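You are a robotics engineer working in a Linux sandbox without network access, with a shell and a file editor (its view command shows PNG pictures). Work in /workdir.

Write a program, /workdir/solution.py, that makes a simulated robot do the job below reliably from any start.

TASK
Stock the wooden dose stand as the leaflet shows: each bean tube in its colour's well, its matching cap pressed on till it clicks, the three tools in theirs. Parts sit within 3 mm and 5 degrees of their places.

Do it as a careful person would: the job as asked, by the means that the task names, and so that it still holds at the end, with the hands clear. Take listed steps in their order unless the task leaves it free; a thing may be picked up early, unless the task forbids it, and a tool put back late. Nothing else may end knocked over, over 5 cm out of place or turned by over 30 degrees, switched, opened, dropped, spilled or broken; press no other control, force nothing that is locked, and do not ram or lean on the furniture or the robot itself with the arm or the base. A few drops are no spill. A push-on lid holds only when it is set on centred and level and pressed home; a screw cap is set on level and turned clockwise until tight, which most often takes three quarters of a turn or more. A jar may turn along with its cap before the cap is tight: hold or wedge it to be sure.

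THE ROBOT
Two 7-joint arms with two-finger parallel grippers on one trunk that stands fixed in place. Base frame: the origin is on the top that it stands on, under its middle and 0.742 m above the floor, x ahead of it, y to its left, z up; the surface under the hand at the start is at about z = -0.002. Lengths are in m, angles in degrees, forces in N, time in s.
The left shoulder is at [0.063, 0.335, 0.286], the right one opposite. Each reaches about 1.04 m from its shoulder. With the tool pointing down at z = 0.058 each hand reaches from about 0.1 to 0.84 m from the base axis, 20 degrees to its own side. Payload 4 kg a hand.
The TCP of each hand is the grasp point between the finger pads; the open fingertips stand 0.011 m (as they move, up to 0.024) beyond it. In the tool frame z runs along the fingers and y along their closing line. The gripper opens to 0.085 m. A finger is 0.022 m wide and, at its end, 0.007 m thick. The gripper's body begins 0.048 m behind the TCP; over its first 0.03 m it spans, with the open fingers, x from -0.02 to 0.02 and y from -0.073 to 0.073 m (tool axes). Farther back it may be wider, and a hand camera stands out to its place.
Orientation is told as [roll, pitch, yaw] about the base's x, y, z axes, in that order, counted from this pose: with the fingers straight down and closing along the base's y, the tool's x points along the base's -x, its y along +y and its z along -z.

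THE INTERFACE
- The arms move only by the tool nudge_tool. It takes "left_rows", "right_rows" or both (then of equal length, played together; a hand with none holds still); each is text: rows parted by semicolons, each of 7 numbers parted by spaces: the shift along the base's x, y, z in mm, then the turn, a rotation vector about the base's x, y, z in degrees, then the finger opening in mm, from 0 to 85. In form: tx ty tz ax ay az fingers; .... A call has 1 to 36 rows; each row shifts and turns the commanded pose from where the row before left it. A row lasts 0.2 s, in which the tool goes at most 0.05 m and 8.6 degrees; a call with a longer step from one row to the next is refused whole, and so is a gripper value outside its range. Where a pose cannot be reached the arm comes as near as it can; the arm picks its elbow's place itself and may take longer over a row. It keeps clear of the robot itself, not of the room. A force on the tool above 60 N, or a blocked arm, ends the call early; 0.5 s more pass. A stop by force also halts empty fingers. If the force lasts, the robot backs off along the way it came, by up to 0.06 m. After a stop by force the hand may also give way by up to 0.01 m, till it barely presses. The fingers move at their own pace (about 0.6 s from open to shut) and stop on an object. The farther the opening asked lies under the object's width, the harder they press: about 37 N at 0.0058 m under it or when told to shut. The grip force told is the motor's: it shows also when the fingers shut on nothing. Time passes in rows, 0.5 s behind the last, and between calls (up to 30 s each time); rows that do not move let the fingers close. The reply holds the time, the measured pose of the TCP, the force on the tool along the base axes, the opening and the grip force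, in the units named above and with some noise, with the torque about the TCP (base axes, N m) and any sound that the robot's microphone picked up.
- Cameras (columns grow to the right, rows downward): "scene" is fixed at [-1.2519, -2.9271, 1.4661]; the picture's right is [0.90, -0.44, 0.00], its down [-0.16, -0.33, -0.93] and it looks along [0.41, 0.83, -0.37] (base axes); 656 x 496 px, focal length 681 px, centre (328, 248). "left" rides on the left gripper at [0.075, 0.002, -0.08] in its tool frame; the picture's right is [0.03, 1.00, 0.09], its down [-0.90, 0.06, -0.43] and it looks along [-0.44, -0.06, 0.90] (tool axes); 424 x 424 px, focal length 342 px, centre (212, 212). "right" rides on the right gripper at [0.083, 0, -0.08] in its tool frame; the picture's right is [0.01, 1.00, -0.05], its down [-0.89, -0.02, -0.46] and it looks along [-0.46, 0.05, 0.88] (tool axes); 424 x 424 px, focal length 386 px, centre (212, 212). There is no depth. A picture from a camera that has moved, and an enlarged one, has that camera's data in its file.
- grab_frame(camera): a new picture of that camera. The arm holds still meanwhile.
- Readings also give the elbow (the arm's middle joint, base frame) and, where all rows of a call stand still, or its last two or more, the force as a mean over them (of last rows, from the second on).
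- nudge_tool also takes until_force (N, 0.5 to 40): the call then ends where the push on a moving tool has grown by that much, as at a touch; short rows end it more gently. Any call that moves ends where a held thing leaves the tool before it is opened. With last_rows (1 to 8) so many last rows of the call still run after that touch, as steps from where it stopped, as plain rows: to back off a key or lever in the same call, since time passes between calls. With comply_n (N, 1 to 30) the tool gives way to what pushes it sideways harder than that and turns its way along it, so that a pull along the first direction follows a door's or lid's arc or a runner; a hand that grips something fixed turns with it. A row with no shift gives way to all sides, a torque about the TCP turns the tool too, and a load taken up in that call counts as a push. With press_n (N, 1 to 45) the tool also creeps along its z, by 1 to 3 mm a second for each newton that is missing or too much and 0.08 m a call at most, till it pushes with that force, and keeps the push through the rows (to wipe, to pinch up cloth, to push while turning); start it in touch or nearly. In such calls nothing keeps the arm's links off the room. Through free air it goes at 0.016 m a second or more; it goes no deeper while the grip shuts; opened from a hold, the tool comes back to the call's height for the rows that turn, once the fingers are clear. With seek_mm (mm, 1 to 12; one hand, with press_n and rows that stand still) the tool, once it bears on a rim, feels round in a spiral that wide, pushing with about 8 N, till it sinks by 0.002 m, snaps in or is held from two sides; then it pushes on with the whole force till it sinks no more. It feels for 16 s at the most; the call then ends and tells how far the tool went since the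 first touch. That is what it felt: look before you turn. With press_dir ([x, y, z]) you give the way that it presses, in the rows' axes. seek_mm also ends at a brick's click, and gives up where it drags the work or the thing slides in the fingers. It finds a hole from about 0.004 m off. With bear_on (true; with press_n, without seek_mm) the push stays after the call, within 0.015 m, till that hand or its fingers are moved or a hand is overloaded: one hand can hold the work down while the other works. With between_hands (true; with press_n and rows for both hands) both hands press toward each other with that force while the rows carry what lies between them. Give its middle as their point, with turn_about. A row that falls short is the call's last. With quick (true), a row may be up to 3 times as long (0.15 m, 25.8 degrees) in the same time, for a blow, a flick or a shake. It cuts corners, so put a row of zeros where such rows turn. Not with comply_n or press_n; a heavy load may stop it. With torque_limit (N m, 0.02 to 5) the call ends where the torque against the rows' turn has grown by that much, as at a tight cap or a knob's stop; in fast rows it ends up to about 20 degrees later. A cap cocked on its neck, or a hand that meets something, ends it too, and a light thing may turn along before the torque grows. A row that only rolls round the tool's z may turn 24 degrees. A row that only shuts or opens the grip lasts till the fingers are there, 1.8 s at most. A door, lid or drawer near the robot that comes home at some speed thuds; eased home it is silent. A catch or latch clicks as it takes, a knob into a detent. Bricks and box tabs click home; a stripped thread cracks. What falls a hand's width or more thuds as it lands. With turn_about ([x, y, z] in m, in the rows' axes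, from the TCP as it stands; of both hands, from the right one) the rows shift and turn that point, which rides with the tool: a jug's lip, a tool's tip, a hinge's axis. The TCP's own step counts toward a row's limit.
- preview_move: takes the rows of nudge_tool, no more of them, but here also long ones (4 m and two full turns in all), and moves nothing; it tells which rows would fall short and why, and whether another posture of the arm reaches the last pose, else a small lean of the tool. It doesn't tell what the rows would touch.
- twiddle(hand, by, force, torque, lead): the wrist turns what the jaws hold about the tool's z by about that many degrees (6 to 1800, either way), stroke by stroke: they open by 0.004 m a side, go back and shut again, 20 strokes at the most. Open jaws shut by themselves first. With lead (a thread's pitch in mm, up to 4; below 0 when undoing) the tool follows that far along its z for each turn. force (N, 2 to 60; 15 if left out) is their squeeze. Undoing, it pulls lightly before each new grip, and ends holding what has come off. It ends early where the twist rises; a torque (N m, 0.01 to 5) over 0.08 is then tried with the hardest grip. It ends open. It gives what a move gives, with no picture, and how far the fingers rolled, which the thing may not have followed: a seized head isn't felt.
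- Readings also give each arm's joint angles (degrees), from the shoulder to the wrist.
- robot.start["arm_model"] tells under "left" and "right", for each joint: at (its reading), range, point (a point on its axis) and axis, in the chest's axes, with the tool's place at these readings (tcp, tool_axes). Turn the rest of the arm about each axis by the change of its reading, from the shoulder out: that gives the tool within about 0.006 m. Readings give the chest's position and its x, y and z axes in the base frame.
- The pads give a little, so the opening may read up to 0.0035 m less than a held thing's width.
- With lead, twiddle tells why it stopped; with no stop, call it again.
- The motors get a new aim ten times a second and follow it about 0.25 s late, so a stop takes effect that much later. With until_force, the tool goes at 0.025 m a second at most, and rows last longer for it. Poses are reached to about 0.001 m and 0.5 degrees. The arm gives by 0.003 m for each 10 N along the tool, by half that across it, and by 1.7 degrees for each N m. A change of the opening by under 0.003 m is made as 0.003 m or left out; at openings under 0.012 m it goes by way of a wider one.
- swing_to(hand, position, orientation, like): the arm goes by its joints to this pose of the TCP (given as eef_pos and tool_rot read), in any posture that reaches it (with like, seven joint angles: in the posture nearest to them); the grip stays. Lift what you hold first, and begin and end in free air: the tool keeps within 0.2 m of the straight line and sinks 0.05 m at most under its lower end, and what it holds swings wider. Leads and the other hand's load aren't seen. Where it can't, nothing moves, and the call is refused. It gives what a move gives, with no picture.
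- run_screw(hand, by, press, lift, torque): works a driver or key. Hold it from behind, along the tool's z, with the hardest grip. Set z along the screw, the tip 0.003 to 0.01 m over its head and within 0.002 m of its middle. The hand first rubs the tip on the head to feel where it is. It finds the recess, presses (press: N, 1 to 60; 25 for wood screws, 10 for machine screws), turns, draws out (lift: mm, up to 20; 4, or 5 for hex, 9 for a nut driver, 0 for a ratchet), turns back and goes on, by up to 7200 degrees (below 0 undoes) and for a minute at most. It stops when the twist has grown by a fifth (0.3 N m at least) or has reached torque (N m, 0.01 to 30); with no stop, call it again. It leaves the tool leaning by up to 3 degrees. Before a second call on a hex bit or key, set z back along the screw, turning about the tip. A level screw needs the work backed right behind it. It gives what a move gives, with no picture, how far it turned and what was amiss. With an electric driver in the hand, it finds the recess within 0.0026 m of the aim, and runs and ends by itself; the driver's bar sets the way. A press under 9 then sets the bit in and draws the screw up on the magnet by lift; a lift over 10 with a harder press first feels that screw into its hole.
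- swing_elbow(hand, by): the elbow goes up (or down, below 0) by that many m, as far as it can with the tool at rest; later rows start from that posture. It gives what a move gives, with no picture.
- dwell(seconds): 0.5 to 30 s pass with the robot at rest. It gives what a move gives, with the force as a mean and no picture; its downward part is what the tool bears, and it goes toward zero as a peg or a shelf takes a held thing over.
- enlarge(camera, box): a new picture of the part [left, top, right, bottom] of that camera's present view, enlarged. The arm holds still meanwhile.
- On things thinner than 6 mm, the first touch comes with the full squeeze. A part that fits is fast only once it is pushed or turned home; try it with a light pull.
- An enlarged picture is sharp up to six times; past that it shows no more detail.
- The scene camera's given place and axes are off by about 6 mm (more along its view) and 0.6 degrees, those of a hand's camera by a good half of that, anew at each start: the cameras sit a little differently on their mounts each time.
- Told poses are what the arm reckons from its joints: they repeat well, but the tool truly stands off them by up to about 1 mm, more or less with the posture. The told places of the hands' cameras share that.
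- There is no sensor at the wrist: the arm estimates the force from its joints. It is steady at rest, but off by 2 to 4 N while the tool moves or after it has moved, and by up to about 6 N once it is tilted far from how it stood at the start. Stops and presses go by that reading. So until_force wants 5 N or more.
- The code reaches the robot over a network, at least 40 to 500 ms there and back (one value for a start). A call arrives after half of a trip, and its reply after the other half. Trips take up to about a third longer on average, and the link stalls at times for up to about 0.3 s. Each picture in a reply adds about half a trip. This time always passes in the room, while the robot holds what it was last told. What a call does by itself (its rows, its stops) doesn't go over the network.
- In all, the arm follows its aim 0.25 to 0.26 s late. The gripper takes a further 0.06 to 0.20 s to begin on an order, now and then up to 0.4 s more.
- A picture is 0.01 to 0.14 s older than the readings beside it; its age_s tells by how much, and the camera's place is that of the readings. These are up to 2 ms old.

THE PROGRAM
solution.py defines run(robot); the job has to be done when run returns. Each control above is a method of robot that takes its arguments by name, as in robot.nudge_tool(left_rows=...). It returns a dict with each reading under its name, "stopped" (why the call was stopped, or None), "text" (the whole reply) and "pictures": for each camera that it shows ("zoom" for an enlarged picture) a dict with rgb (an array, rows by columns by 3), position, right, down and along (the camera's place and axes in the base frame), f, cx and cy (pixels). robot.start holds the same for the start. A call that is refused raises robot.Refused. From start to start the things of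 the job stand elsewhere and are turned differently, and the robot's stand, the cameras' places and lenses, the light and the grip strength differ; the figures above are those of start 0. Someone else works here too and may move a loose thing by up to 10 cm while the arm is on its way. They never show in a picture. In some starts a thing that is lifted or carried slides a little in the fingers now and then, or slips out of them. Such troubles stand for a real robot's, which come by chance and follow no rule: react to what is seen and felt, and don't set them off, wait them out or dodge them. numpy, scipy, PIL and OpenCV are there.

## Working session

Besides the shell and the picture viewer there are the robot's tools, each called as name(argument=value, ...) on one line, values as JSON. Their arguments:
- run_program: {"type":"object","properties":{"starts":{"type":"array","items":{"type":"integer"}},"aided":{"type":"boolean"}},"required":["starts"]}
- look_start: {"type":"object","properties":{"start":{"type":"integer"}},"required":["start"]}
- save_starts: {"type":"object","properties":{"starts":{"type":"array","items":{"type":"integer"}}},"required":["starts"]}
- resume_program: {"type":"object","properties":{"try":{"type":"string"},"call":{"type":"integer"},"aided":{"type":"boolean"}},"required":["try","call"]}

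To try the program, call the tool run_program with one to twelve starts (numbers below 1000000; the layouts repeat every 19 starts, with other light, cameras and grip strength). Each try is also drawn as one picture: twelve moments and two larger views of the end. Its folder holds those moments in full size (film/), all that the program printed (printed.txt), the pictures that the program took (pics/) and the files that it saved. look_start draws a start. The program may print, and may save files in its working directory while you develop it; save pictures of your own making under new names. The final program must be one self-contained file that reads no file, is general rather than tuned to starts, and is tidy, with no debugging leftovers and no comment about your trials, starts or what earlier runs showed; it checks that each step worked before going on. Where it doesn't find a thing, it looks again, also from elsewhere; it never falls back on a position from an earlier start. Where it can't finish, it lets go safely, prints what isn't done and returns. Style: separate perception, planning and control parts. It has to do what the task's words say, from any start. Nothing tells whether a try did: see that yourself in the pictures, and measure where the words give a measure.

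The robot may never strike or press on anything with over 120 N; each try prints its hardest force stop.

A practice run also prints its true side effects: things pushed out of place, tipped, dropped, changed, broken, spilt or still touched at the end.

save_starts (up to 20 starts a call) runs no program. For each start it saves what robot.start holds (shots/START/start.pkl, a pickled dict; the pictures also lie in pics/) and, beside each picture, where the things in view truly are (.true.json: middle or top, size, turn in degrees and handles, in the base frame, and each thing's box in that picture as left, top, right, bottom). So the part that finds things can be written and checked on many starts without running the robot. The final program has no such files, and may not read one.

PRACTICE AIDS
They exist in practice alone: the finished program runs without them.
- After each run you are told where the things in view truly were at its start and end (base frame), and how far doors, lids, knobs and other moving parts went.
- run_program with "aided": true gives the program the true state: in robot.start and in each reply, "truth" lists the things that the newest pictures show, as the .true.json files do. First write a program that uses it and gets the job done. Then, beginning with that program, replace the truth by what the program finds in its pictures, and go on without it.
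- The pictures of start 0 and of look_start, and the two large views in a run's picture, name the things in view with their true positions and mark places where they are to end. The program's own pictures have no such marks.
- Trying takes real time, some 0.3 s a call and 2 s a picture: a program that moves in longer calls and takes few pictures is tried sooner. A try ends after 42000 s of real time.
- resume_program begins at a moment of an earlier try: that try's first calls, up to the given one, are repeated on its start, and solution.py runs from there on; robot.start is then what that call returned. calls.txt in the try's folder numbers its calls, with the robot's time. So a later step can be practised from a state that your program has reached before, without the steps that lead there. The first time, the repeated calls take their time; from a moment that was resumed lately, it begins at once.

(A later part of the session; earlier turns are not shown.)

```bash
cd /workdir && cat src/15_kit.py src/23_parts.py
```

```text
# ==================================================================================================
# The kit, at its nominal size; the true size is measured on the stand
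# ==================================================================================================

# The materials that parts are known by, the most telling first, and how much of each shows well.
CUE_LEVELS = dict(label=0.5, plastic=0.85, black=0.9, beans=0.85, wood=0.5, metal=0.95, alloy=0.85)


@dataclass(frozen=True)
class Shape:
    """A kind of round part."""
    name: str
    sections: tuple       # each: material, bottom, top, lower radius, upper radius, in mm
    grip_height: float    # where it is pinched
    grip_depth: float     # how far the fingertips reach past that point
    seat_height: float    # where its foot ends up, from the stand's top
    seat_depth: float     # how far it slides into its seat
    clear_score: float    # what it scores in pictures that show it well

    @cached_property
    def profile(self):
        return np.array([section[1:] for section in self.sections]) * MM

    @cached_property
    def materials(self):
        return [section[0] for section in self.sections]

    @cached_property
    def cues(self):
        return [material for material in CUE_LEVELS if material in self.materials]

    @cached_property
    def cue_height(self):
        return self.profile[self.materials.index(self.cues[0]), :2].mean()

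    @cached_property
    def height(self):
        return self.profile[:, 1].max()

    @cached_property
    def radius(self):
        return self.profile[:, 2:].max()

    @cached_property
    def slip_room(self):
        """How far it can slide down between the pads before it drops."""
        return self.height - self.grip_height + self.grip_depth

    @cached_property
    def is_slender(self):
        return self.height > 4 * self.radius

    def radius_at(self, height):
        return max(np.interp(height, row[:2], row[2:], 0, 0) for row in self.profile)


TUBE = Shape("tube", (("glass", 0, 46.7, 13.2, 13.3), ("beans", 4, 46.7, 10.7, 10.7),
                      ("label", 46.7, 72.1, 13.5, 13.5), ("beans", 72.1, 90.5, 10.8, 10.8),
                      ("glass", 72.1, 100.4, 13.4, 13.0)), 0.083, 0.014, -0.028, 0.028, 0.64)
CAP = Shape("cap", (("plastic", 0, 16.1, 16.7, 15.8),), 0.009, 0.007, 0.062, 0.0095, 0.78)
MISTER = Shape("mister", (("alloy", 0, 56.7, 8.55, 8.55), ("alloy", 56.7, 67.3, 7.25, 7.2),
                          ("black", 67.3, 79.8, 5.6, 5.35)), 0.051, 0.005, -0.0265, 0.0265, 0.5)
BRUSH = Shape("brush", (("wood", 0, 68.7, 6.1, 6.1), ("metal", 68.7, 80.1, 6.5, 6.3),
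                        ("black", 80.1, 105.2, 6.0, 8.2)), 0.075, 0.012, -0.0265, 0.0265, 0.54)
FUNNEL = Shape("funnel", (("metal", 0, 20.7, 11.05, 11.05), ("metal", 20.7, 35.7, 11.05, 23.8),
                          ("metal", 35.7, 47.5, 23.8, 23.8), ("hollow", 0, 20.7, 9.3, 9.3),
                          ("hollow", 20.7, 36.6, 9.3, 22.1), ("hollow", 36.6, 47.5, 22.1, 22.1)),
               0.042, 0.007, -0.017, 0.017, 0.7)
CAP_BORE = 0.0135

COLOURS = ("red", "orange", "yellow", "green", "blue", "purple", "white")
WHITE = COLOURS.index("white")

# The leaflet's steps, as shape and well: each row's tubes and then their caps, at last the tools.
ROW_STEPS = [(shape, well) for row in (range(5), (5, 6)) for shape in (TUBE, CAP) for well in row]
TOOL_STEPS = [(FUNNEL, 9), (BRUSH, 8), (MISTER, 7)]
STEPS = ROW_STEPS + TOOL_STEPS

STAND_HEIGHT = 0.0412
STAND_CORNERS = np.array([[-0.07345, -0.14315, -STAND_HEIGHT], [0.0601, 0.14315, 0.0]])
WELLS = lattice([0.03155, -0.03155], 0.0545 * np.arange(2, -3, -1), [0.0])
WELL_RADII = np.array([14.0] * 7 + [9.05, 6.6, 11.45]) * MM
RING_RADIUS = 0.0206


@dataclass
class Stand:
    """The dose stand: the middle of its top, with x toward the back row."""
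    pose: np.ndarray
    scale: float = 1.0

    @property
    def wells(self):
        return transform(self.pose, WELLS * self.scale)

    @property
    def rings(self):
        """Points on the coloured ring round each tube's well."""
        return self.wells[:len(COLOURS), None] + 0.85 * RING_RADIUS * self.scale * circle(UP, 18)

    @property
    def table_height(self):
        return self.pose[2, 3] - STAND_HEIGHT * self.scale

    @property
    def block(self):
        return Block(self.pose, *STAND_CORNERS * self.scale)

    def bore_room(self, points):
        """How far inside the bore of a well each point is, as seen from above."""
        distances = norm(points[..., None, :2] - self.wells[:, :2])
        return (WELL_RADII * self.scale - distances).max(axis=-1)

    def seat(self, shape, well):
        """The part as it is to stand in the end."""
        foot = self.wells[well] + shape.seat_height * self.scale * UP
        return Part(shape, self.scale, foot, UP, well)


@dataclass(eq=False)
class Part:
    """A part where it was last seen: the middle of its foot, and its axis from foot to top."""
    shape: Shape
    scale: float
    foot: np.ndarray
    axis: np.ndarray
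    well: int

    def __getitem__(self, index):
        return replace(self, foot=self.foot[index], axis=self.axis[index])

    def at(self, height):
        """The point on the axis at this nominal height."""
        return self.foot + height * self.scale * self.axis

    @property
    def step(self):
        return self.shape, self.well

    @property
    def grip(self):
        return self.at(self.shape.grip_height)

    @property
    def middle(self):
        return self.at(self.shape.height / 2)

    @property
    def top(self):
        return self.at(self.shape.height)

    @property
    def radius(self):
        return self.shape.radius * self.scale

    @property
    def rod(self):
        return Rod(self.foot, self.top, self.radius)

    @property
    def on_end(self):
        return abs(self.axis[2]) > np.cos(7 * DEG)

    @property
    def flipped(self):
        """The part the other way round, with its first cue in the same place."""
        return replace(self, foot=self.at(2 * self.shape.cue_height), axis=-self.axis)

    def moved(self, pose):
        return replace(self, foot=pose[:3, :3] @ self.foot + pose[:3, 3],
                       axis=pose[:3, :3] @ self.axis)

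    def distance_to(self, other):
        return np.maximum(norm(self.foot - other.foot), norm(self.top - other.top))


EDGE_TRUST = {"beans": 0.3, "glass": 0.7, "crease": 0.25}
VIEW_ANGLES = np.linspace(2, 178, 45) * DEG


def filled(shape, points, materials, skin=0.0):
    """Whether each point, in the part's frame, lies inside one of these materials."""
    heights, radii = points[..., 2], norm(points[..., :2])

    def inside(chosen, inset):
        sections = zip(shape.materials, shape.profile)
        return np.any([within(heights, bottom + inset / 9, top - inset / 9) & (material in chosen)
                       & (radii < np.interp(heights, (bottom, top), ends) - inset)
                       for material, (bottom, top, *ends) in sections], axis=0)

    return inside(materials, skin) & ~inside(["hollow"], -skin)


def spread_evenly(weights, count):
    """The indices of so many items, drawn at equal steps of their summed weight."""
    summed = np.cumsum(weights)
    return np.searchsorted(summed, (np.arange(count) + 0.5) / count * summed[-1])


def outline(shape, eye, count):
    """Points and tangents of the edges that an eye in the xz plane of the part's frame sees."""
    points, tangents, trust = [], [], []
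    for material, (bottom, top, lower, upper) in zip(shape.materials, shape.profile):
        for height, radius in ((bottom, lower), (top, upper)):
            around = heading(np.arange(0, 2 * np.pi, MM / radius))
            points.extend(height * UP + radius * around)
            tangents.extend(np.cross(UP, around))
            crease = shape is FUNNEL and 0 < height < shape.height
            trust += [EDGE_TRUST.get("crease" if crease else material, 1.0)] * len(around)
        slope = (upper - lower) / (top - bottom)
        cosine = (lower + slope * (eye[2] - bottom)) / eye[0]
        for side in (-1, 1) if abs(cosine) < 1 and material != "hollow" else ():
            out = heading(side * np.arccos(cosine))
            line = np.linspace(bottom * UP + lower * out, top * UP + upper * out,
                               int((top - bottom) / MM))
            points.extend(line)
            tangents.extend([unit(UP + slope * out)] * len(line))
        trust += [EDGE_TRUST.get(material, 1.0)] * (len(points) - len(trust))
    points, tangents = np.array(points), np.array(tangents)
    toward = unit(eye - points)
    sight = points + np.r_[0.5:45:0.9, 45:100:8][:, None, None] * MM * toward
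    seen = ~filled(shape, sight, shape.cues, MM / 4).any(axis=0)
    chosen = spread_evenly(seen * norm(np.cross(tangents, toward)) * trust, count)
    return points[chosen], tangents[chosen]


def patches(shape, eye, count):
    """For each telling material: points on it that the eye sees, and how much of it shows."""
    middle = shape.height / 2 * UP
    along, side = unit(middle - eye), np.array([0.0, 1.0, 0.0])
    plane = middle + lattice(np.arange(-60, 61, 2), np.arange(-26, 27, 2)) * MM @ [
        np.cross(along, side), side]
    rays = plane + np.arange(-60, 61, 2)[:, None, None] * MM * unit(plane - eye)
    spots, shares = [], []
    for cue in shape.cues:
        opaque = shape.cues if cue == "beans" else shape.materials
        struck = rays[filled(shape, rays, opaque).argmax(axis=0), np.arange(len(plane))]
        inset = ndimage.distance_transform_edt(filled(shape, struck, [cue]).reshape(61, 27)).ravel()
        spots.append(struck[spread_evenly(np.minimum(inset, 2) ** 2, count)])
        shares.append(ramp(inset.sum(), 0, 80))
    return spots, shares


@lru_cache(maxsize=None)
def templates(shape, near):
    """The outline and the patches for each of the view angles."""
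    eyes = shape.height / 2 * UP + (0.17 if near else 0.5) * turned(0, VIEW_ANGLES)[:, :, 2]
    rows = [(*outline(shape, eye, 48), *patches(shape, eye, 10)) for eye in eyes]
    return [np.array(column) for column in zip(*rows)]


def facing(part, eye):
    """The part's frame, turned about its axis so that x points toward the eye."""
    side = unit(np.cross(part.axis, eye - part.foot))
    return frame(np.stack([np.cross(side, part.axis), side, part.axis], axis=-1), part.foot)


def hue_and_saturation(rgb):
    red, green, blue = np.moveaxis(rgb, -1, 0)
    return (np.arctan2(np.sqrt(3) * (green - blue), 2 * red - green - blue),
            (largest(rgb) + largest(-rgb)) / (largest(rgb) + 12))


class Palette:
    """The colours of the wells' rings in this light."""

    def __init__(self, views, stand):
        rings = np.nanmedian(overlay(views, stand.rings), axis=1)
        self.balance = rings[WHITE].mean() / rings[WHITE]
        self.hues, _ = hue_and_saturation(rings[:WHITE] * self.balance)
        # The table and the beans are brownish, so warm hues have to be stronger to count.
        self.palest = np.where(np.cos(self.hues - 25 * DEG) > 0.5, 0.27, 0.125)

    def confirms(self, stand, views, solids):
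        """Whether the views show the edges and the colours of the rings where they should be."""
        edges, colours = [0.0] * 5, [1.0] * 3
        for view in views:
            edges.extend(view.edge_support(*stand_outline(stand, view, solids)))
            for well, ring in enumerate(stand.rings):
                seen = view.shows(ring) & in_sight(ring, view.eye, solids)
                colours.extend(self.likeness(view, view.project(ring), "plastic", well)[seen])
        return np.mean(edges) > 0.48 and np.mean(colours) > 0.5

    def busy(self, view):
        """One where a picture shows anything but the bare table: edges, colour or darkness."""
        _, saturation = hue_and_saturation(view.smooth * self.balance)
        slope = np.hypot(*norm(np.array(view.gradients)))
        marked = ((slope > 0.06) | (saturation > 0.33) | (view.shade < 0.4)).astype(np.float32)
        return cv2.erode(cv2.dilate(marked, np.ones((15, 15))), np.ones((13, 13)))

    def likeness(self, view, pixels, material, well):
        """From 0 to 1: how much each pixel looks like this material of the part for a well."""
        hue, saturation = hue_and_saturation(sample(view.smooth, pixels) * self.balance)
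        shade, plain = sample(view.shade, pixels), ramp(saturation, 0.45, 0.28)
        if material == "metal":
            return plain
        if material == "alloy":
            return plain * ramp(shade, 0.32, 0.52)
        if material == "black":
            return plain * ramp(shade, 0.75, 0.45)
        if material == "beans":
            return ramp(saturation, 0.6, 0.4) * ramp(shade, 0.92, 0.62)
        if material == "wood":
            return (ramp(np.abs(hue - 33 * DEG), 30 * DEG, 15 * DEG) * ramp(saturation, 0.1, 0.22)
                    * ramp(saturation, 0.65, 0.5) * ramp(shade, 0.18, 0.3))
        if well == WHITE:
            darkest = 0.28 if material == "label" else 0.42
            return plain * ramp(shade, darkest, darkest + 0.2)
        off = np.abs(wrap(hue[..., None] - self.hues))
        lead = np.delete(off, well, axis=-1).min(axis=-1) - off[..., well]
        return (ramp(lead, -6 * DEG, 6 * DEG) * ramp(off[..., well], 35 * DEG, 20 * DEG)
                * ramp(saturation / self.palest[well], 1, 1.75))


def evidence(view, guesses, palette, solids):
    """For a stack of guesses: the support of the edges and of each cue, and the weight of each."""
    toward = view.eye - guesses.middle
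    near = np.median(norm(toward)) < 0.28
    index = np.abs(angle_between(guesses.axis, toward)[:, None] - VIEW_ANGLES).argmin(axis=1)
    edges, tangents, spots, shares = (column[index] for column in templates(guesses.shape, near))
    poses = facing(guesses, view.eye)
    points = [transform(poses, local * guesses.scale) for local in (edges, *spots.swapaxes(0, 1))]
    reach, steps = (1, 24) if len(index) == 1 else (1 + near, 1)
    values = [view.edge_support(points[0], tangents @ poses[:, :3, :3].swapaxes(1, 2), reach)]
    values += [palette.likeness(view, view.project(spot), cue, guesses.well)
               for spot, cue in zip(points[1:], guesses.shape.cues)]
    if guesses.shape is CAP and guesses.well != WHITE:
        around = view.project(1.5 * points[0][:, ::4] - 0.5 * guesses.middle[:, None])
        spill = palette.likeness(view, around, "plastic", guesses.well).mean(axis=1, keepdims=True)
        values[1] *= ramp(spill, 0.9, 0.55)
    weights = [view.shows(group) & in_sight(group, view.eye, solids, steps) for group in points]
    shares = np.column_stack([np.ones(len(index)), shares]).T
    return (shares * [(value * weight).mean(axis=1) for value, weight in zip(values, weights)],
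            shares * [weight.mean(axis=1) for weight in weights])


def score_guesses(views, guesses, palette, solids, screens=()):
    """How well the views bear out each of a stack of guesses; about 1 for a clear part. It may
    be sunk into the solids and hidden behind the screens."""
    levels = np.array([[CUE_LEVELS[cue]] for cue in guesses.shape.cues])
    support, weight = totals = np.zeros((2, 1 + len(levels), len(guesses.foot)))
    for view in views:
        hopeful = support[0] > 0.3 * (weight[0] - 1.4)
        shown = np.flatnonzero(hopeful & view.shows(guesses.middle))
        for first in range(0, len(shown), 2000):
            batch = shown[first:first + 2000]
            batch = batch[in_sight(guesses[batch].middle, view.eye, screens, 8)]
            if len(batch):
                totals[:, :, batch] += evidence(view, guesses[batch], palette, solids)
    edges = support[0] / (np.maximum(weight[0], 0.55 * min(len(views), 3)) + 0.1)
    cues = (support[1:] / levels + 0.04) / (weight[1:] + 0.05)
    agreement = np.interp(cues, (0.25, 0.9, 2), (0, 0.97, 1.15)).prod(axis=0)
    return edges * agreement / guesses.shape.clear_score


def hinted(views, part, palette, points):
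    """The points near which most views show the part's first cue, the likeliest first."""
    total, count = np.zeros((2, len(points)))
    for view in views:
        pixels = np.moveaxis(np.mgrid[:view.rgb.shape[0]:2, :view.rgb.shape[1]:2][::-1], 0, -1)
        cue = palette.likeness(view, pixels, part.shape.cues[0], part.well)
        size = 1 + 2 * int(part.radius / 2 * view.focal / max(view.eye[2] - 0.04, 0.1))
        hint = blur(ndimage.maximum_filter(cue, size), size / 4) * palette.busy(view)[::2, ::2]
        shown = np.flatnonzero(total > 0.5 * count - 1.3)
        shown = shown[view.shows(points[shown])]
        total[shown] += sample(hint, view.project(points[shown]) / 2)
        count[shown] += 1
    share = total / (count + 0.2)
    return points[np.argsort(-share)[:np.sum(share > 0.4)]]


def leaders(guesses, scores, count):
    """The best of a stack of guesses, without those that lie close to a better one."""
    order, chosen = np.argsort(-scores), []
    while len(order) and len(chosen) < count and scores[order[0]] > 0.5 * scores.max():
        chosen.append(order[0])
        order = order[guesses[order].distance_to(guesses[order[0]]) > 6 * MM]
    return guesses[np.array(chosen, int)]


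def scattered(guesses, spread, count):
    """Copies of each guess, shifted and turned at random along and about the base's axes."""
    guesses = guesses[np.repeat(np.arange(len(guesses.foot)), count)]
    noise = np.random.default_rng(0).normal(0, spread, (len(guesses.foot), 6))
    axes = unit(guesses.axis + np.cross(noise[:, 3:], guesses.axis))
    feet = guesses.middle + noise[:, :3] - guesses.shape.height / 2 * guesses.scale * axes
    return replace(guesses, foot=feet, axis=axes)


def skin(guesses):
    """Points all over each of a stack of guesses."""
    shape = guesses.shape
    points = [height * UP + shape.radius_at(height) * circle(UP, 8)
              for height in np.linspace(0, shape.height, 5 if shape.is_slender else 2)]
    poses = facing(guesses, guesses.foot + UP + (MM, 0, 0))
    return transform(poses, np.vstack([*points, shape.height * UP]) * guesses.scale)


def right_way_round(cap, views, solids, former_axis):
    """The cap, turned over if the face that was taken for its top is hollow: unevenly lit and
    darker than its rim. Where the views leave it open, its former axis holds."""
    around = circle(cap.axis, 36)
    rings = np.multiply.outer((0.22, 0.45, 0.67, 0.83, 1.09), CAP_BORE * cap.scale * around)
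    votes = -0.05 * dot(cap.axis, former_axis)
    for view in views:
        toward = unit(view.eye - cap.middle)
        side = dot(toward, cap.axis)
        points = rings + (cap.top if side > 0 else cap.foot)
        seen = view.shows(points[-1]) & in_sight(points[-1], view.eye, solids)
        if abs(side) > 0.3 and seen.mean() > 0.9:
            *face, rim = np.log(largest(view.colours(points)) + 10)
            darker = np.mean((rim - face[-1])[np.abs(around @ toward) < 0.55])
            uneven = np.ptp(np.quantile(face, (0.1, 0.9)))
            votes += side * (min(darker + uneven, 0.6) - 0.3)
    return cap.flipped if votes > 0 else cap


def lying_slope(shape):
    """How far the axis rises from foot to top when a part lies on its side."""
    return max(np.arctan2(shape.profile[:, 3] - shape.profile[0, 2], shape.profile[:, 1]).max(), 0)


def part_edges(part, view, window, solids):
    """Measures a part's outline in one view."""
    pose = facing(part, view.eye)
    points, tangents = outline(part.shape, (view.eye - part.foot) @ pose[:3, :3] / part.scale, 240)
    points, tangents = transform(pose, points * part.scale), tangents @ pose[:3, :3].T
    across, offsets, weights = view.edge_offsets(points, tangents, window)
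    return points, across, offsets, weights * in_sight(points, view.eye, solids)


def fit_part(part, views, spread, solids):
    """Shifts and turns a part, about as far as the spread along and about the base's axes allows,
    till its outline lies on the edges in the views."""
    taken = np.zeros(6)
    for window in np.geomspace(4 * MM, MM, 5):
        pivot, rows = part.grip, [np.zeros((0, 8))]
        for view in views:
            points, across, offsets, weights = part_edges(part, view, window, solids)
            levers = np.cross(points - pivot, across)
            rows.append(np.column_stack([across, levers, offsets, weights]))
        rows = np.vstack(rows)
        step = robust_step(rows[:, :6], rows[:, 6], rows[:, 7], window / 3, spread, taken)
        taken += step
        part = part.moved(pivoted(Rotation.from_rotvec(step[3:]).as_matrix(), pivot, step[:3]))
    return part


def follow_load(part, view, stand, yaw, felt):
    """A held part after it may have slid between the pads, judged by the edges that run round it
    and are not those of the stand behind it. A view along its axis tells little. Its height may
    have been felt."""
    pose, axes = facing(part, view.eye), turned(yaw)
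    points, tangents = outline(part.shape, (view.eye - part.foot) @ pose[:3, :3] / part.scale, 200)
    rims = tangents[:, 2] == 0
    weights = 1.0 + (points[rims, 2] == 0)
    points = (transform(pose, points[rims] * part.scale) - part.grip) @ axes
    tangents = tangents[rims] @ pose[:3, :3].T
    if part.shape.is_slender:
        weights *= (tangents @ axes[:, 1]) ** 2
    slant = angle_between(view.eye - part.middle, part.axis)
    weights *= np.interp(slant, (5 * DEG, 12 * DEG), (0.4, 1.0)) / weights.sum()
    free = np.ones_like(view.open)
    for well in view.project(well_outline(stand)[0]).reshape(len(WELLS), -1, 2):
        cv2.polylines(free, [np.round(well).astype(np.int32)], True, 0.3, 7)
    span = np.arange(-7.5, 7.6, 0.75) * MM
    shifts = lattice(span, [0.0], [0.0] if felt else span)
    best = (-np.inf, part)
    for angle in np.arange(-9, 9.1, 0.75) * DEG:
        turn = turned(0, angle)
        places = part.grip + (points @ turn.T + shifts[:, None]) @ axes.T
        support = view.edge_support(places, tangents) * sample(free, view.project(places))
        slip = np.hypot(norm(shifts) / 0.025, angle / (30 * DEG))
        scores = support @ weights - slip ** 2 - np.minimum(slip, 0.08)
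        if scores.max() > best[0]:
            motion = pivoted(axes @ turn @ axes.T, part.grip, axes @ shifts[scores.argmax()])
            best = (scores.max(), part.moved(motion))
    return best[1]
```

```bash
cd /workdir && cat src/25_scene.py
```

```text
RESTING = np.array([4 * MM, 4 * MM, 0.3 * MM, 0.2 * DEG, 0.2 * DEG, 6 * DEG])
LEANING = np.array([4 * MM, 4 * MM, 4 * MM, 6 * DEG, 6 * DEG, 6 * DEG])
NUDGED, MOVED = 0.014, 0.11
FAINT, LIKELY, CLEAR = 0.4, 0.51, 0.72


class Scene:
    """What is known of the room, of the table and of the things on it."""

    def __init__(self, views, stand, posts):
        self.stand = stand
        self.posts = posts
        self.palette = Palette(views, stand)
        edges = EdgeMap(views, stand.table_height)
        self.corner = find_corner(edges)
        leaflet = find_leaflet(views, edges, stand)
        self.leaflets = [leaflet, *find_next_leaflet(views, leaflet)]
        self.holder = []
        self.clutter = []
        self.parts = {}
        self.held = None
        self.doubtful = set()
        self.last_places = {}
        self.refuted = {step: [] for step in STEPS}

    @property
    def floor(self):
        return self.stand.table_height

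    @property
    def supports(self):
        return [self.stand.block, *self.holder]

    @property
    def screens(self):
        return [*self.leaflets, *self.posts]

    @property
    def walls(self):
        return [Block(self.corner, low, high) for low, high in WALLS]

    def rods(self, *but):
        return [part.rod for step, part in self.parts.items() if step not in but]

    def solids(self, *but):
        return [*self.supports, *self.screens, *self.rods(*but)]

    def obstacles(self, *but):
        return [*self.solids(*but), *self.walls, *self.clutter]

    def is_seated(self, step):
        part, seat = self.parts[step], self.stand.seat(*step)
        return norm(part.middle - seat.middle) < 3 * MM and angle_between(part.axis, UP) < 5 * DEG

    def survey(self, views):
        """Takes stock of the whole table."""
        self.holder = find_holder(views, self.stand)
        self.update(views)
        self.clutter = [find_clutter(views, self.palette, self.solids(), self.corner)]

    def update(self, views):
        """Checks the stand and the loose parts in the views, and looks for the missing parts."""
        self.locate_stand(views)
        for step, part in list(self.parts.items()):
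            if not self.is_seated(step) and sum(view.shows(part.middle) for view in views) >= 3:
                self.follow(step, views)
        for step in sorted(STEPS, key=lambda step: (step[0] is FUNNEL, step[1] >= WHITE)):
            if step not in self.parts and step != self.held:
                self.spot(step, views)

    def spot(self, step, views):
        """Takes note of the best match for a missing part, if there is any. A part that has not
        gone astray yet most likely stands upright, so then a faint match of that kind will do."""
        enough = CLEAR if step in self.last_places else FAINT
        score, part = self.find(step, views, enough, self.refuted[step])
        if score >= FAINT:
            self.parts[step] = part
            if score < CLEAR or angle_between(part.axis, UP) > 5 * DEG:
                self.doubtful.add(step)

    def refute(self, part):
        """Takes a part for missing; a later match at the same place will count for less."""
        self.parts.pop(part.step, None)
        self.last_places[part.step] = part.middle
        self.refuted[part.step].append(part)

    def examine(self, step, views):
        """Finds out how a part lies, in close views of where it is thought to be; False if they
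        do not show it."""
        self.doubtful.discard(step)
        if len(views) < 2:
            return True
        part = self.parts.pop(step)
        matches = [self.judge(guess, views, LEANING, 0.15, []) for guess in (part, part.flipped)]
        score, match = max(self.find(step, views, np.inf, []), *matches, key=lambda found: found[0])
        if score < LIKELY:
            self.refute(part)
            return False
        if norm(match.middle - part.middle) > 0.05:
            self.doubtful.add(step)
        if part.shape is CAP:
            match = right_way_round(match, views, self.solids(), part.axis)
        self.parts[step] = match
        self.clutter = [cloud.without(match.rod) for cloud in self.clutter]
        return True

    def bases(self, part):
        """The points that a part may rest on, and those that it may stand on besides."""
        table = level_grid(WORK_AREA, 3 * MM, self.floor).reshape(-1, 3)
        level = [table[clearance(table[:, None], 0, self.supports) > 2 * MM]]
        sunk = [[self.stand.seat(part.shape, well).foot for well in range(len(WELLS))]]
        for block in self.supports:
            level.append(table[block.distance(table) < MM] * (1, 1, 0) + block.pose[2, 3] * UP)
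        if self.holder and part.shape is not CAP:
            sunk.append(level[-1] - HOLDER_DEPTH * part.scale * UP)
        return np.vstack(level), np.vstack(sunk)

    def attitudes(self, part):
        """Upright, upside down, lying and leaning: the places that a part's first cue may have,
        its axes, its freedom in a fit, and the doubt in such a match."""
        shape, (level, sunk), slope = part.shape, self.bases(part), lying_slope(part.shape)
        lying = shape.profile[0, 2] * np.cos(slope) + shape.cue_height * np.sin(slope)
        sideways = turned(np.arange(0, 360, 9) * DEG, np.pi / 2 - slope)[:, :, 2]
        for bases, height, axes, doubt in ((np.vstack([level, sunk]), shape.cue_height, [UP], 0.0),
                                           (level, shape.height - shape.cue_height, [-UP], 0.04),
                                           (level, lying, sideways, 0.04)):
            yield bases + height * part.scale * UP, np.array(axes), RESTING, doubt
        space = lattice(*(np.arange(*span, 6 * MM) for span in (*WORK_AREA, (0.012, 0.13))))
        spiral = turned(np.arange(400) * 137.5 * DEG, np.arccos(np.linspace(1, -1, 400)))
        yield space + self.floor * UP, spiral[:, :, 2], LEANING, 0.1

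    def find(self, step, views, enough, refuted):
        """The score and the pose of the best match for a part, or of one that is good enough."""
        part = self.stand.seat(*step)
        solids = [*self.solids((TUBE, part.well)), *self.walls]
        best = (0.0, part)
        for places, axes, freedom, doubt in self.attitudes(part):
            places = hinted(views, part, self.palette, places)
            places = places[clearance(places[:, None], 0, solids) > 0.3 * part.radius]
            places = places[:100000 // len(axes)]
            feet = places[:, None] - part.shape.cue_height * part.scale * axes
            guesses = replace(part, foot=feet.reshape(-1, 3), axis=np.tile(axes, (len(places), 1)))
            for count, share in ((40, 0.5), (10, 0.25)):
                guesses = scattered(self.sift(guesses, views, refuted, count), share * freedom, 80)
            guesses = self.sift(guesses, views, refuted, 3)
            for index in range(len(guesses.foot)):
                score, match = self.judge(guesses[index], views, freedom, doubt, refuted)
                if score > best[0]:
                    best = (score, match)
            if best[0] >= enough:
                break
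        return best

    def sift(self, guesses, views, refuted, count):
        """The best few of a stack of guesses."""
        scores = score_guesses(views, guesses, self.palette, self.supports, self.screens)
        best = np.argsort(-scores)[:40 * count]
        return leaders(guesses[best], scores[best] - self.objections(guesses[best], refuted), count)

    def judge(self, guess, views, freedom, doubt, refuted):
        score, part = self.fitted(guess, views, freedom)
        return score - doubt - self.objections(part[None], refuted)[0], part

    def objections(self, guesses, refuted):
        """What speaks against each of a stack of guesses: that it floats, that it cuts into other
        things without standing in a hole, that it may owe its edges to the robot's own feet, or
        that the part has proved not to be there."""
        points = skin(guesses)
        sunk = clearance(points[..., None, :], 0, self.supports)
        sunk = np.maximum(sunk, np.minimum(self.stand.bore_room(points), 0)).min(axis=-1)
        gaps = np.minimum(np.where(guesses.axis[:, 2] > 0.997, np.maximum(sunk, 0), sunk),
                          clearance(points, 0, [*self.screens, *self.rods(*self.doubtful)]))
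        gaps = np.minimum(gaps, points[..., 2].min(axis=1) - self.floor)
        beside = clearance(guesses.middle[:, None], guesses.radius, self.posts)
        return (np.interp(gaps / MM, (-20, -9, -3.5, 3.5, 9), (1.2, 0.4, 0, 0, 0.4))
                + 0.3 * ramp(beside, 2 * MM, -3 * MM)
                + sum(0.2 * (norm(guesses.middle - part.middle) < 0.015) for part in refuted))

    def fitted(self, guess, views, freedom):
        """The score and the pose of a guess once it is fitted to the views."""
        solids = self.solids(guess.step)
        showing = [view for view in views if view.shows(guess.middle)]
        part = fit_part(guess, showing, freedom, solids)
        return score_guesses(views, part[None], self.palette, solids)[0], part

    def follow(self, step, views):
        """Measures a part anew; False if it is not seen about where it was, and so is in doubt."""
        part = self.parts[step]
        shifts = level_grid(((-9 * MM, 9 * MM),) * 2, 1.5 * MM, 0.0).reshape(-1, 3)
        guesses = replace(part, foot=part.foot + shifts, axis=np.tile(part.axis, (len(shifts), 1)))
        scores = score_guesses(views, guesses, self.palette, self.supports, self.screens)
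        guess = guesses[np.argmax(scores - (norm(shifts) / 0.02) ** 2)]
        score, match = self.fitted(guess, views, RESTING)
        if score < FAINT or match.distance_to(part) > 4.5 * MM:
            self.doubtful.add(step)
            return False
        self.parts[step] = match
        return True

    def locate_stand(self, views):
        """Looks for the stand near its last place and then farther off; False if it is not seen."""
        views = [view for view in views if view.shows(self.stand.wells).sum() >= 5][-4:]
        return len(views) >= 2 and any(self.follow_stand(views, span) for span in (NUDGED, MOVED))

    def follow_stand(self, views, span, solids=()):
        """Measures the stand anew, with the parts in it; False if it is not within the span."""
        seated = [step for step in self.parts if self.is_seated(step)]

        def hiding(stand):
            return [*solids, *self.rods(*seated), *(stand.seat(*step).rod for step in seated)]

        stand = match_stand(self.stand, views, hiding(self.stand), span)
        stand = fit_stand(stand, views, hiding(stand))
        if not self.palette.confirms(stand, views, hiding(stand)):
            return False
        for step in seated:
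            self.parts[step] = self.parts[step].moved(stand.pose @ np.linalg.inv(self.stand.pose))
        self.stand = stand
        return True
```

```bash
cd /workdir && cat src/50_job.py
```

```text
# ==================================================================================================
# The job
# ==================================================================================================

# Stations of the left arm, in its coordinates; the right arm mirrors them.
READY = (-27, 0.30, 0.39, 117, 0)
PARK = (-16, 0.30, 0.65, 180, 40)
OUTLOOKS = ((-16, 0.30, 0.595, 180, 17), (-17, 0.41, 0.42, 107, 8), (-45, 0.35, 0.48, 90, -6),
            (-52, 0.29, 0.42, 142, 3), (-24, 0.30, 0.42, 204, 5), (-31, 0.37, 0.42, 296, 8),
            (-37, 0.38, 0.55, 255, 38))
# The yaw and the tilt of the left hand for close pictures of the stand.
STAND_SIGHTS = ((270, 0), (180, -15), (90, 15), (0, 0))
SEARCH_SPOTS = lattice((0.1, 0.33, 0.56), (-0.4, -0.15, 0.1, 0.35), (0.0,))
ACTIONS_PER_STEP = 60
SETBACKS_PER_STEP = 9
MISSES_PER_MATCH = 3
LANDINGS = 8


class Crew:
    """The two arms at the table: one moves and looks while the other waits out of its way."""

    def __init__(self, robot):
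        self.link = Link(robot)
        self.arms = [Arm(self.link, hand) for hand in HANDS]
        self.active = self.arms[0]
        self.scene = None

    def explore(self):
        """Gets to know the table from high above it, and the cameras' errors from the stand."""
        for arm in reversed(self.arms):
            arm.rise(max(READY[2] - arm.aim[2, 3], 0))
            arm.follow(arm.reach.sweep([arm.coordinates, arm.reach.station(*READY)]))
            self.fly(arm, arm.reach.station(*PARK))
        posts = [*MAST, *(solid for arm in self.arms for solid in arm.reach.column)]
        for _ in range(3):
            far = self.tour()
            stand = find_stand(far)
            if stand is None:
                continue
            close, tops = zip(*(self.measure_stand(arm, stand) for arm in self.arms))
            if None in tops or np.ptp(tops) > 3 * MM:
                continue
            views = [*far, *itertools.chain(*close)]
            stand.pose[2, 3] = np.mean(tops)
            stand, errors = calibrate(views, stand)
            scene = Scene(far, stand, posts)
            if all(scene.palette.confirms(stand, group, []) for group in close):
                for arm in self.arms:
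                    arm.camera_error = errors[arm.name]
                scene.survey(views)
                self.scene = scene
                return
        raise Setback("the dose stand was not found")

    @staticmethod
    def fly(arm, goal):
        """Moves straight to coordinates high over the things on the table."""
        arm.travel([arm.coordinates, goal])

    def tour(self):
        """Views of the whole table; both arms begin and end parked."""
        views = []
        for arm in self.arms:
            for station in OUTLOOKS:
                self.fly(arm, arm.reach.station(*station))
                views.append(arm.look())
            self.fly(arm, arm.reach.station(*PARK))
        return views

    def measure_stand(self, arm, stand):
        """Close views of the stand, and the height of its top as the shut fingertips feel it."""
        side, views = np.sign(arm.reach.foot[1]), []
        for yaw, tilt in np.array(STAND_SIGHTS) * DEG:
            pose = tool_pose(stand.pose[:3, 3] + (-0.015, 0, 0.2), side * yaw, tilt)
            self.fly(arm, arm.reach.coordinates(pose))
            views.append(arm.look())
        touch = tool_pose(stand.wells[7:9].mean(axis=0) + finger_reach(0) * UP, np.pi)
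        arm.opening = 0.0
        self.fly(arm, arm.reach.coordinates(shifted(touch, 0.18 * UP)))
        arm.slide(shifted(touch, 0.09 * UP))
        felt = arm.feel(shifted(touch, 0.02 * UP), 5 * MM) or arm.feel(shifted(touch, -0.02 * UP))
        arm.rest()
        top = arm.pose[2, 3] - finger_reach(0) if felt else None
        arm.slide(shifted(touch, 0.18 * UP), ROW_SHIFT)
        arm.opening = FULL_OPENING
        self.fly(arm, arm.reach.station(*PARK))
        return views, top

    def planner(self, arm, *but):
        other = self.arms[1 - self.arms.index(arm)].reach
        parked = other.body(other.pose(other.station(*PARK)))
        return Planner(arm.reach, [*self.scene.obstacles(*but), *parked], self.scene.floor)

    def go(self, arm, pose, opening=FULL_OPENING):
        """Brings an arm to a pose, and empty fingers to an opening; False if no way is clear."""
        narrow = min(arm.opening, opening)
        hulls = loaded_hulls(arm.width, arm.load) if arm.load else [hand_hull(round(narrow, 3))]
        corners = self.planner(arm).route(arm.coordinates, arm.reach.coordinates(pose), hulls)
        if corners is None or not (arm is self.active or self.park()):
            return False
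        self.active, arm.opening = arm, narrow
        arm.travel(corners)
        if not arm.load and opening > narrow:
            arm.set_fingers(opening)
        return True

    def park(self):
        reach = self.active.reach
        return self.go(self.active, reach.pose(reach.station(*PARK)))

    def approach(self, options):
        """Brings an arm over the best of these pairs of arm and contact that it has a way to."""
        def merit(option):
            arm, contact = option
            turn = abs(arm.reach.coordinates(contact.pose)[3] - arm.coordinates[3])
            return contact.merit + 0.25 * (arm is self.active) - 0.04 * turn

        while options:
            arm, best = max(options, key=merit)
            if self.go(arm, best.above, best.opening):
                return best
            options = [(other, contact) for other, contact in options if other is not arm
                       or norm(rotation_between(contact.pose, best.pose)) > 40 * DEG]
        return None

    def look_around(self, point, distance):
        """Views of a point from several sides, by the nearer arm unless one holds a part."""
        arms = sorted(self.arms, key=lambda arm: norm(point - arm.reach.foot)
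                      - 0.25 * (arm is self.active))
        views = []
        for arm in [self.active] if self.active.load else arms:
            if len(views) < 3:
                lookouts = self.planner(arm).lookouts(point, arm.mount, distance)
                views += [arm.look() for pose in lookouts if self.go(arm, pose)]
        return views

    def scan(self, point):
        """Groups of views: around a point, then of the whole table, then of it piece by piece."""
        point = point * (1, 1, 0)
        yield self.look_around(point, 0.4)
        if self.park():
            yield self.tour()
        for spot in sorted(SEARCH_SPOTS, key=lambda spot: norm(spot - point)):
            yield self.look_around(spot, 0.33)


class Job:
    """Works through the leaflet's steps, each time with the action that is due next."""

    def __init__(self, crew, done):
        self.crew = crew
        self.scene = crew.scene
        self.random = np.random.default_rng(0)
        self.done = done
        self.failures = dict.fromkeys(STEPS, 0)
        self.setbacks = 0
        self.misses = 0

    def next_step(self):
        """The step that is due, or None. One that has failed gets another turn after the others."""
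        due = [(shape, well) for shape, well in STEPS
               if (shape, well) not in self.done and self.failures[shape, well] < 2
               and (shape is not CAP or (TUBE, well) in self.done)]
        return min(due, key=self.failures.get, default=None)

    def work(self):
        self.complete_all()
        self.inspect()
        self.complete_all()
        self.crew.park()

    def complete_all(self):
        for step in itertools.islice(iter(self.next_step, None), 3 * len(STEPS)):
            self.failures[step] += not self.complete(step)
        if self.crew.active.load:
            self.deliver(False)

    def inspect(self):
        """Looks over the stocked stand; a tool that has been knocked out of it is due again."""
        scene = self.scene
        views = self.crew.look_around(scene.stand.pose[:3, 3], 0.42)
        if scene.locate_stand(views):
            for step in self.done.intersection(TOOL_STEPS):
                if not (scene.follow(step, views) and scene.is_seated(step)):
                    self.done.remove(step)

    def complete(self, step):
        """Works on a step till its part sits in its place, or is free and waits for neighbours that
        had to make room for it; False if neither comes about."""
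        link, scene = self.crew.link, self.scene
        link.heard_click, self.setbacks, self.misses = False, 0, 0
        for _ in range(ACTIONS_PER_STEP):
            load, is_due = self.crew.active.load, step == self.next_step()
            try:
                if load:
                    self.deliver(load.step == step and is_due)
                    if load.step == step and not is_due:
                        return True
                elif scene.doubtful:
                    self.examine(min(scene.doubtful, key=STEPS.index))
                elif step not in scene.parts:
                    if not self.search(step):
                        break
                elif not scene.is_seated(step):
                    self.take(step)
                elif step[0] is CAP and not link.heard_click:
                    self.press_home(step)
                else:
                    self.done.add(step)
                    return True
            except Setback as setback:
                print(f"{step_name(step)}: {setback}")
                scene.doubtful |= {step} & scene.parts.keys()
                self.setbacks += 1
                if self.setbacks == SETBACKS_PER_STEP:
                    break
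        return False

    def examine(self, step):
        """Looks at a part from as near as the arms can come; False if it is not there."""
        views = []
        for distance in (0.26, 0.4, 0.55):
            if len(views) < 2:
                views += self.crew.look_around(self.scene.parts[step].middle, distance)
        return self.scene.examine(step, views)

    def search(self, step):
        """Looks for a missing part, and closely at whatever may be it; False if it is nowhere."""
        scene = self.scene
        scene.refuted[step].clear()
        for views in self.crew.scan(scene.last_places.get(step, scene.stand.pose[:3, 3])):
            scene.update(views)
            for _ in range(3):
                if step in scene.parts:
                    if self.examine(step):
                        return True
                    scene.spot(step, views)
        return step in scene.parts

    def options(self, plan, step):
        """What a planner's method offers for a part, by either arm. After setbacks chance has a
        say, so that the same mistake is not made over and over."""
        part, seat = self.scene.parts[step], self.scene.stand.seat(*step)
        spread = 0.1 * np.clip(self.setbacks - 1, 0, 3)
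        return [(arm, replace(contact, merit=self.random.normal(contact.merit, spread)))
                for arm in self.crew.arms
                for contact in plan(self.crew.planner(arm, step), part, seat)]

    def take(self, step):
        """Takes a part up, or frees it. A match that eludes the fingers again and again may be a
        false one, and is weighed against the rest of the table."""
        self.misses += 1
        if self.misses % (MISSES_PER_MATCH + 1) == 0 and self.crew.park():
            self.scene.refute(self.scene.parts[step])
            self.scene.update(self.crew.tour())
        elif self.fetch(step) or self.drag(step) or self.make_room(step):
            self.misses = 0
        else:
            raise Setback("there is no way to take it")

    def fetch(self, step):
        """Takes a part up; False if there is no way to it."""
        pick = self.crew.approach(self.options(Planner.picks, step))
        if pick is None:
            return False
        arm = self.crew.active
        try:
            self.pinch(arm, self.scene.parts[step], pick)
        except Setback:
            arm.set_fingers(pick.opening)
            arm.slide(pick.above)
            raise
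        with self.carrying(arm):
            arm.rise(pick.rise)
        return True

    def pinch(self, arm, planned, pick):
        """Comes down on a part and shuts the fingers on it, guided by the hand's camera."""
        def aim():
            view, part = arm.look(), self.scene.parts[planned.step]
            if view.shows(part.middle) and not self.scene.follow(part.step, [view]):
                raise Setback("it is not where it was")
            return carried_along(pick.pose, planned, self.scene.parts[part.step])

        goal = aim()
        arm.slide(shifted(goal, pick.rise * UP))
        if arm.feel(goal, 5 * MM) and arm.pose[2, 3] > goal[2, 3] + 2 * MM:
            raise Setback("the hand met something on its way down")
        arm.slide(aim() if planned.on_end else goal)
        arm.set_fingers(0.0)
        if not planned.radius < arm.width < 2 * planned.radius + 3 * MM:
            raise Setback("the fingers did not close on it")
        arm.load = pinched(self.scene.parts[planned.step], arm.pose)

    @contextmanager
    def carrying(self, arm):
        """Keeps the scene told of what an arm holds, and of where the part left the fingers."""
        step = self.scene.held = arm.load.step
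        self.scene.parts.pop(step, None)
        self.done.discard(step)
        try:
            yield
        finally:
            self.scene.last_places[step] = arm.pose[:3, 3]
            self.scene.held = step if arm.load else None

    def make_room(self, step):
        """Takes up a neighbour that is in a part's way: a loose one, or else an open tube."""
        scene = self.scene
        gaps = {other: scene.parts[step].rod.distance(part_hull(neighbour).centres).min()
                for other, neighbour in scene.parts.items()
                if other != step and (CAP, neighbour.well) not in self.done}
        near = [other for other in gaps if gaps[other] < 0.06]
        near.sort(key=lambda other: (other in self.done, gaps[other]))
        return any(map(self.fetch, near))

    def drag(self, step):
        """Draws a wedged part out under a fingertip; False if there is no way to do so."""
        drag = self.crew.approach(self.options(Planner.drags, step))
        if drag is None:
            return False
        part, arm = self.scene.parts[step], self.crew.active
        if not arm.feel(shifted(drag.pose, -0.01 * UP)):
            arm.slide(drag.above)
            raise Setback("the fingertips did not find it")
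        arm.rise(-2.5 * MM)
        arm.slide(shifted(arm.aim, drag.stroke), 3 * MM)
        arm.rise(0.05)
        self.scene.parts[step] = replace(part, foot=part.foot + drag.stroke / 2)
        self.scene.doubtful.add(step)
        return True

    def deliver(self, is_due):
        """Puts the held part into its seat, or else down where it can be taken in a better way."""
        arm = self.crew.active
        with self.carrying(arm):
            if not (is_due and self.insert(arm)):
                self.lay_over(arm)

    def hover(self, arm):
        """Brings the held part over its seat; the setting that is meant, or None."""
        planner = self.crew.planner(arm, (TUBE, arm.load.well))
        settings = planner.settings(arm.load, self.scene.stand.seat(*arm.load.step))
        return self.crew.approach([(arm, setting) for setting in settings])

    def sight(self, arm, on_rim):
        """Measures the stand and the held part, which may rest on its seat's rim, in one view."""
        scene, view = self.scene, arm.look()
        part = arm.load.moved(arm.pose)
        found = scene.follow_stand([view], NUDGED, [part.rod])
        if on_rim:
            rim = scene.stand.seat(*part.step).at(part.shape.seat_depth)
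            part = replace(part, foot=np.r_[part.foot[:2], rim[2]])
        part = follow_load(part, view, scene.stand, tool_angles(arm.pose)[0], on_rim)
        arm.load = part.moved(np.linalg.inv(arm.pose))
        if not (found or scene.locate_stand(self.crew.look_around(scene.stand.pose[:3, 3], 0.4))):
            raise Setback("the stand is not where it was")

    def insert(self, arm):
        """Lowers the held part into its seat and lets go; False if it does not go in. Where it
        lands on the rim it is lifted and aimed anew; feeling round may drag the loose stand along,
        so that comes last."""
        scene, step, depth = self.scene, arm.load.step, arm.load.shape.seat_depth
        if self.hover(arm) is None:
            return False
        on_rim, clear_height = False, arm.aim[2, 3]
        for attempt in range(LANDINGS):
            self.sight(arm, on_rim)
            setting = self.hover(arm)
            if setting is None:
                break
            entered = setting.pose[2, 3] + 0.4 * depth
            on_rim = arm.land(shifted(setting.pose, (depth + 3 * MM) * UP), depth + 0.011)
            if on_rim and arm.pose[2, 3] > entered and attempt >= LANDINGS / 2:
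                arm.seek()
            if on_rim and arm.pose[2, 3] <= entered:
                self.let_go(arm, setting, scene.stand.seat(*step))
                self.check_seated(arm, step)
                return True
        arm.rise(max(clear_height - arm.aim[2, 3], 0))
        return False

    def check_seated(self, arm, step):
        view = arm.look()
        self.scene.follow_stand([view], NUDGED)
        if not (self.scene.follow(step, [view]) and self.scene.is_seated(step)):
            raise Setback("it is not seen in its seat")

    def lay_over(self, arm):
        seat = self.scene.stand.seat(*arm.load.step)
        planners = [self.crew.planner(either) for either in self.crew.arms]
        layovers = self.crew.planner(arm).layovers(arm.load, seat, planners, self.random)
        layover = self.crew.approach([(arm, layover) for layover in layovers])
        if layover is None:
            raise Setback("there is no free spot to put it on")
        arm.feel(shifted(layover.pose, -0.035 * UP))
        part = arm.load.moved(arm.pose)
        self.let_go(arm, layover, part)
        self.scene.doubtful.add(part.step)

    def let_go(self, arm, contact, part):
        """Opens the fingers from a part that now rests there, and lifts them clear of it."""
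        arm.load, self.scene.parts[part.step] = None, part
        arm.set_fingers(contact.opening)
        arm.rise(clearing_rise(part, arm.pose))

    def press_home(self, step):
        """Presses a cap down with the shut fingertips till it clicks."""
        cap, arm = self.scene.stand.seat(*step), self.crew.active
        poses = tool_pose(cap.top + finger_reach(0) * UP, YAWS)
        presses = self.crew.planner(arm, step).rate(poses, 0.0, 0.015)
        press = self.crew.approach([(arm, press) for press in presses])
        if press is None:
            raise Setback("there is no way to press it")
        touched = arm.feel(shifted(press.pose, -9 * MM * UP))
        if touched and arm.pose[2, 3] < press.pose[2, 3] + 5 * MM:
            arm.press_till_click()
        arm.rise(0.04)
        if not self.crew.link.heard_click:
            raise Setback("it did not click")


def step_name(step):
    shape, well = step
    return f"{COLOURS[well]} {shape.name}" if well < len(COLOURS) else shape.name


def run(robot):
    done = set()
    try:
        crew = Crew(robot)
        crew.explore()
        Job(crew, done).work()
    except Setback as setback:
        print(f"Stopped: {setback}")
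    undone = [step_name(step) for step in STEPS if step not in done]
    print("Not done: " + ", ".join(undone) if undone else "The stand is stocked.")
```

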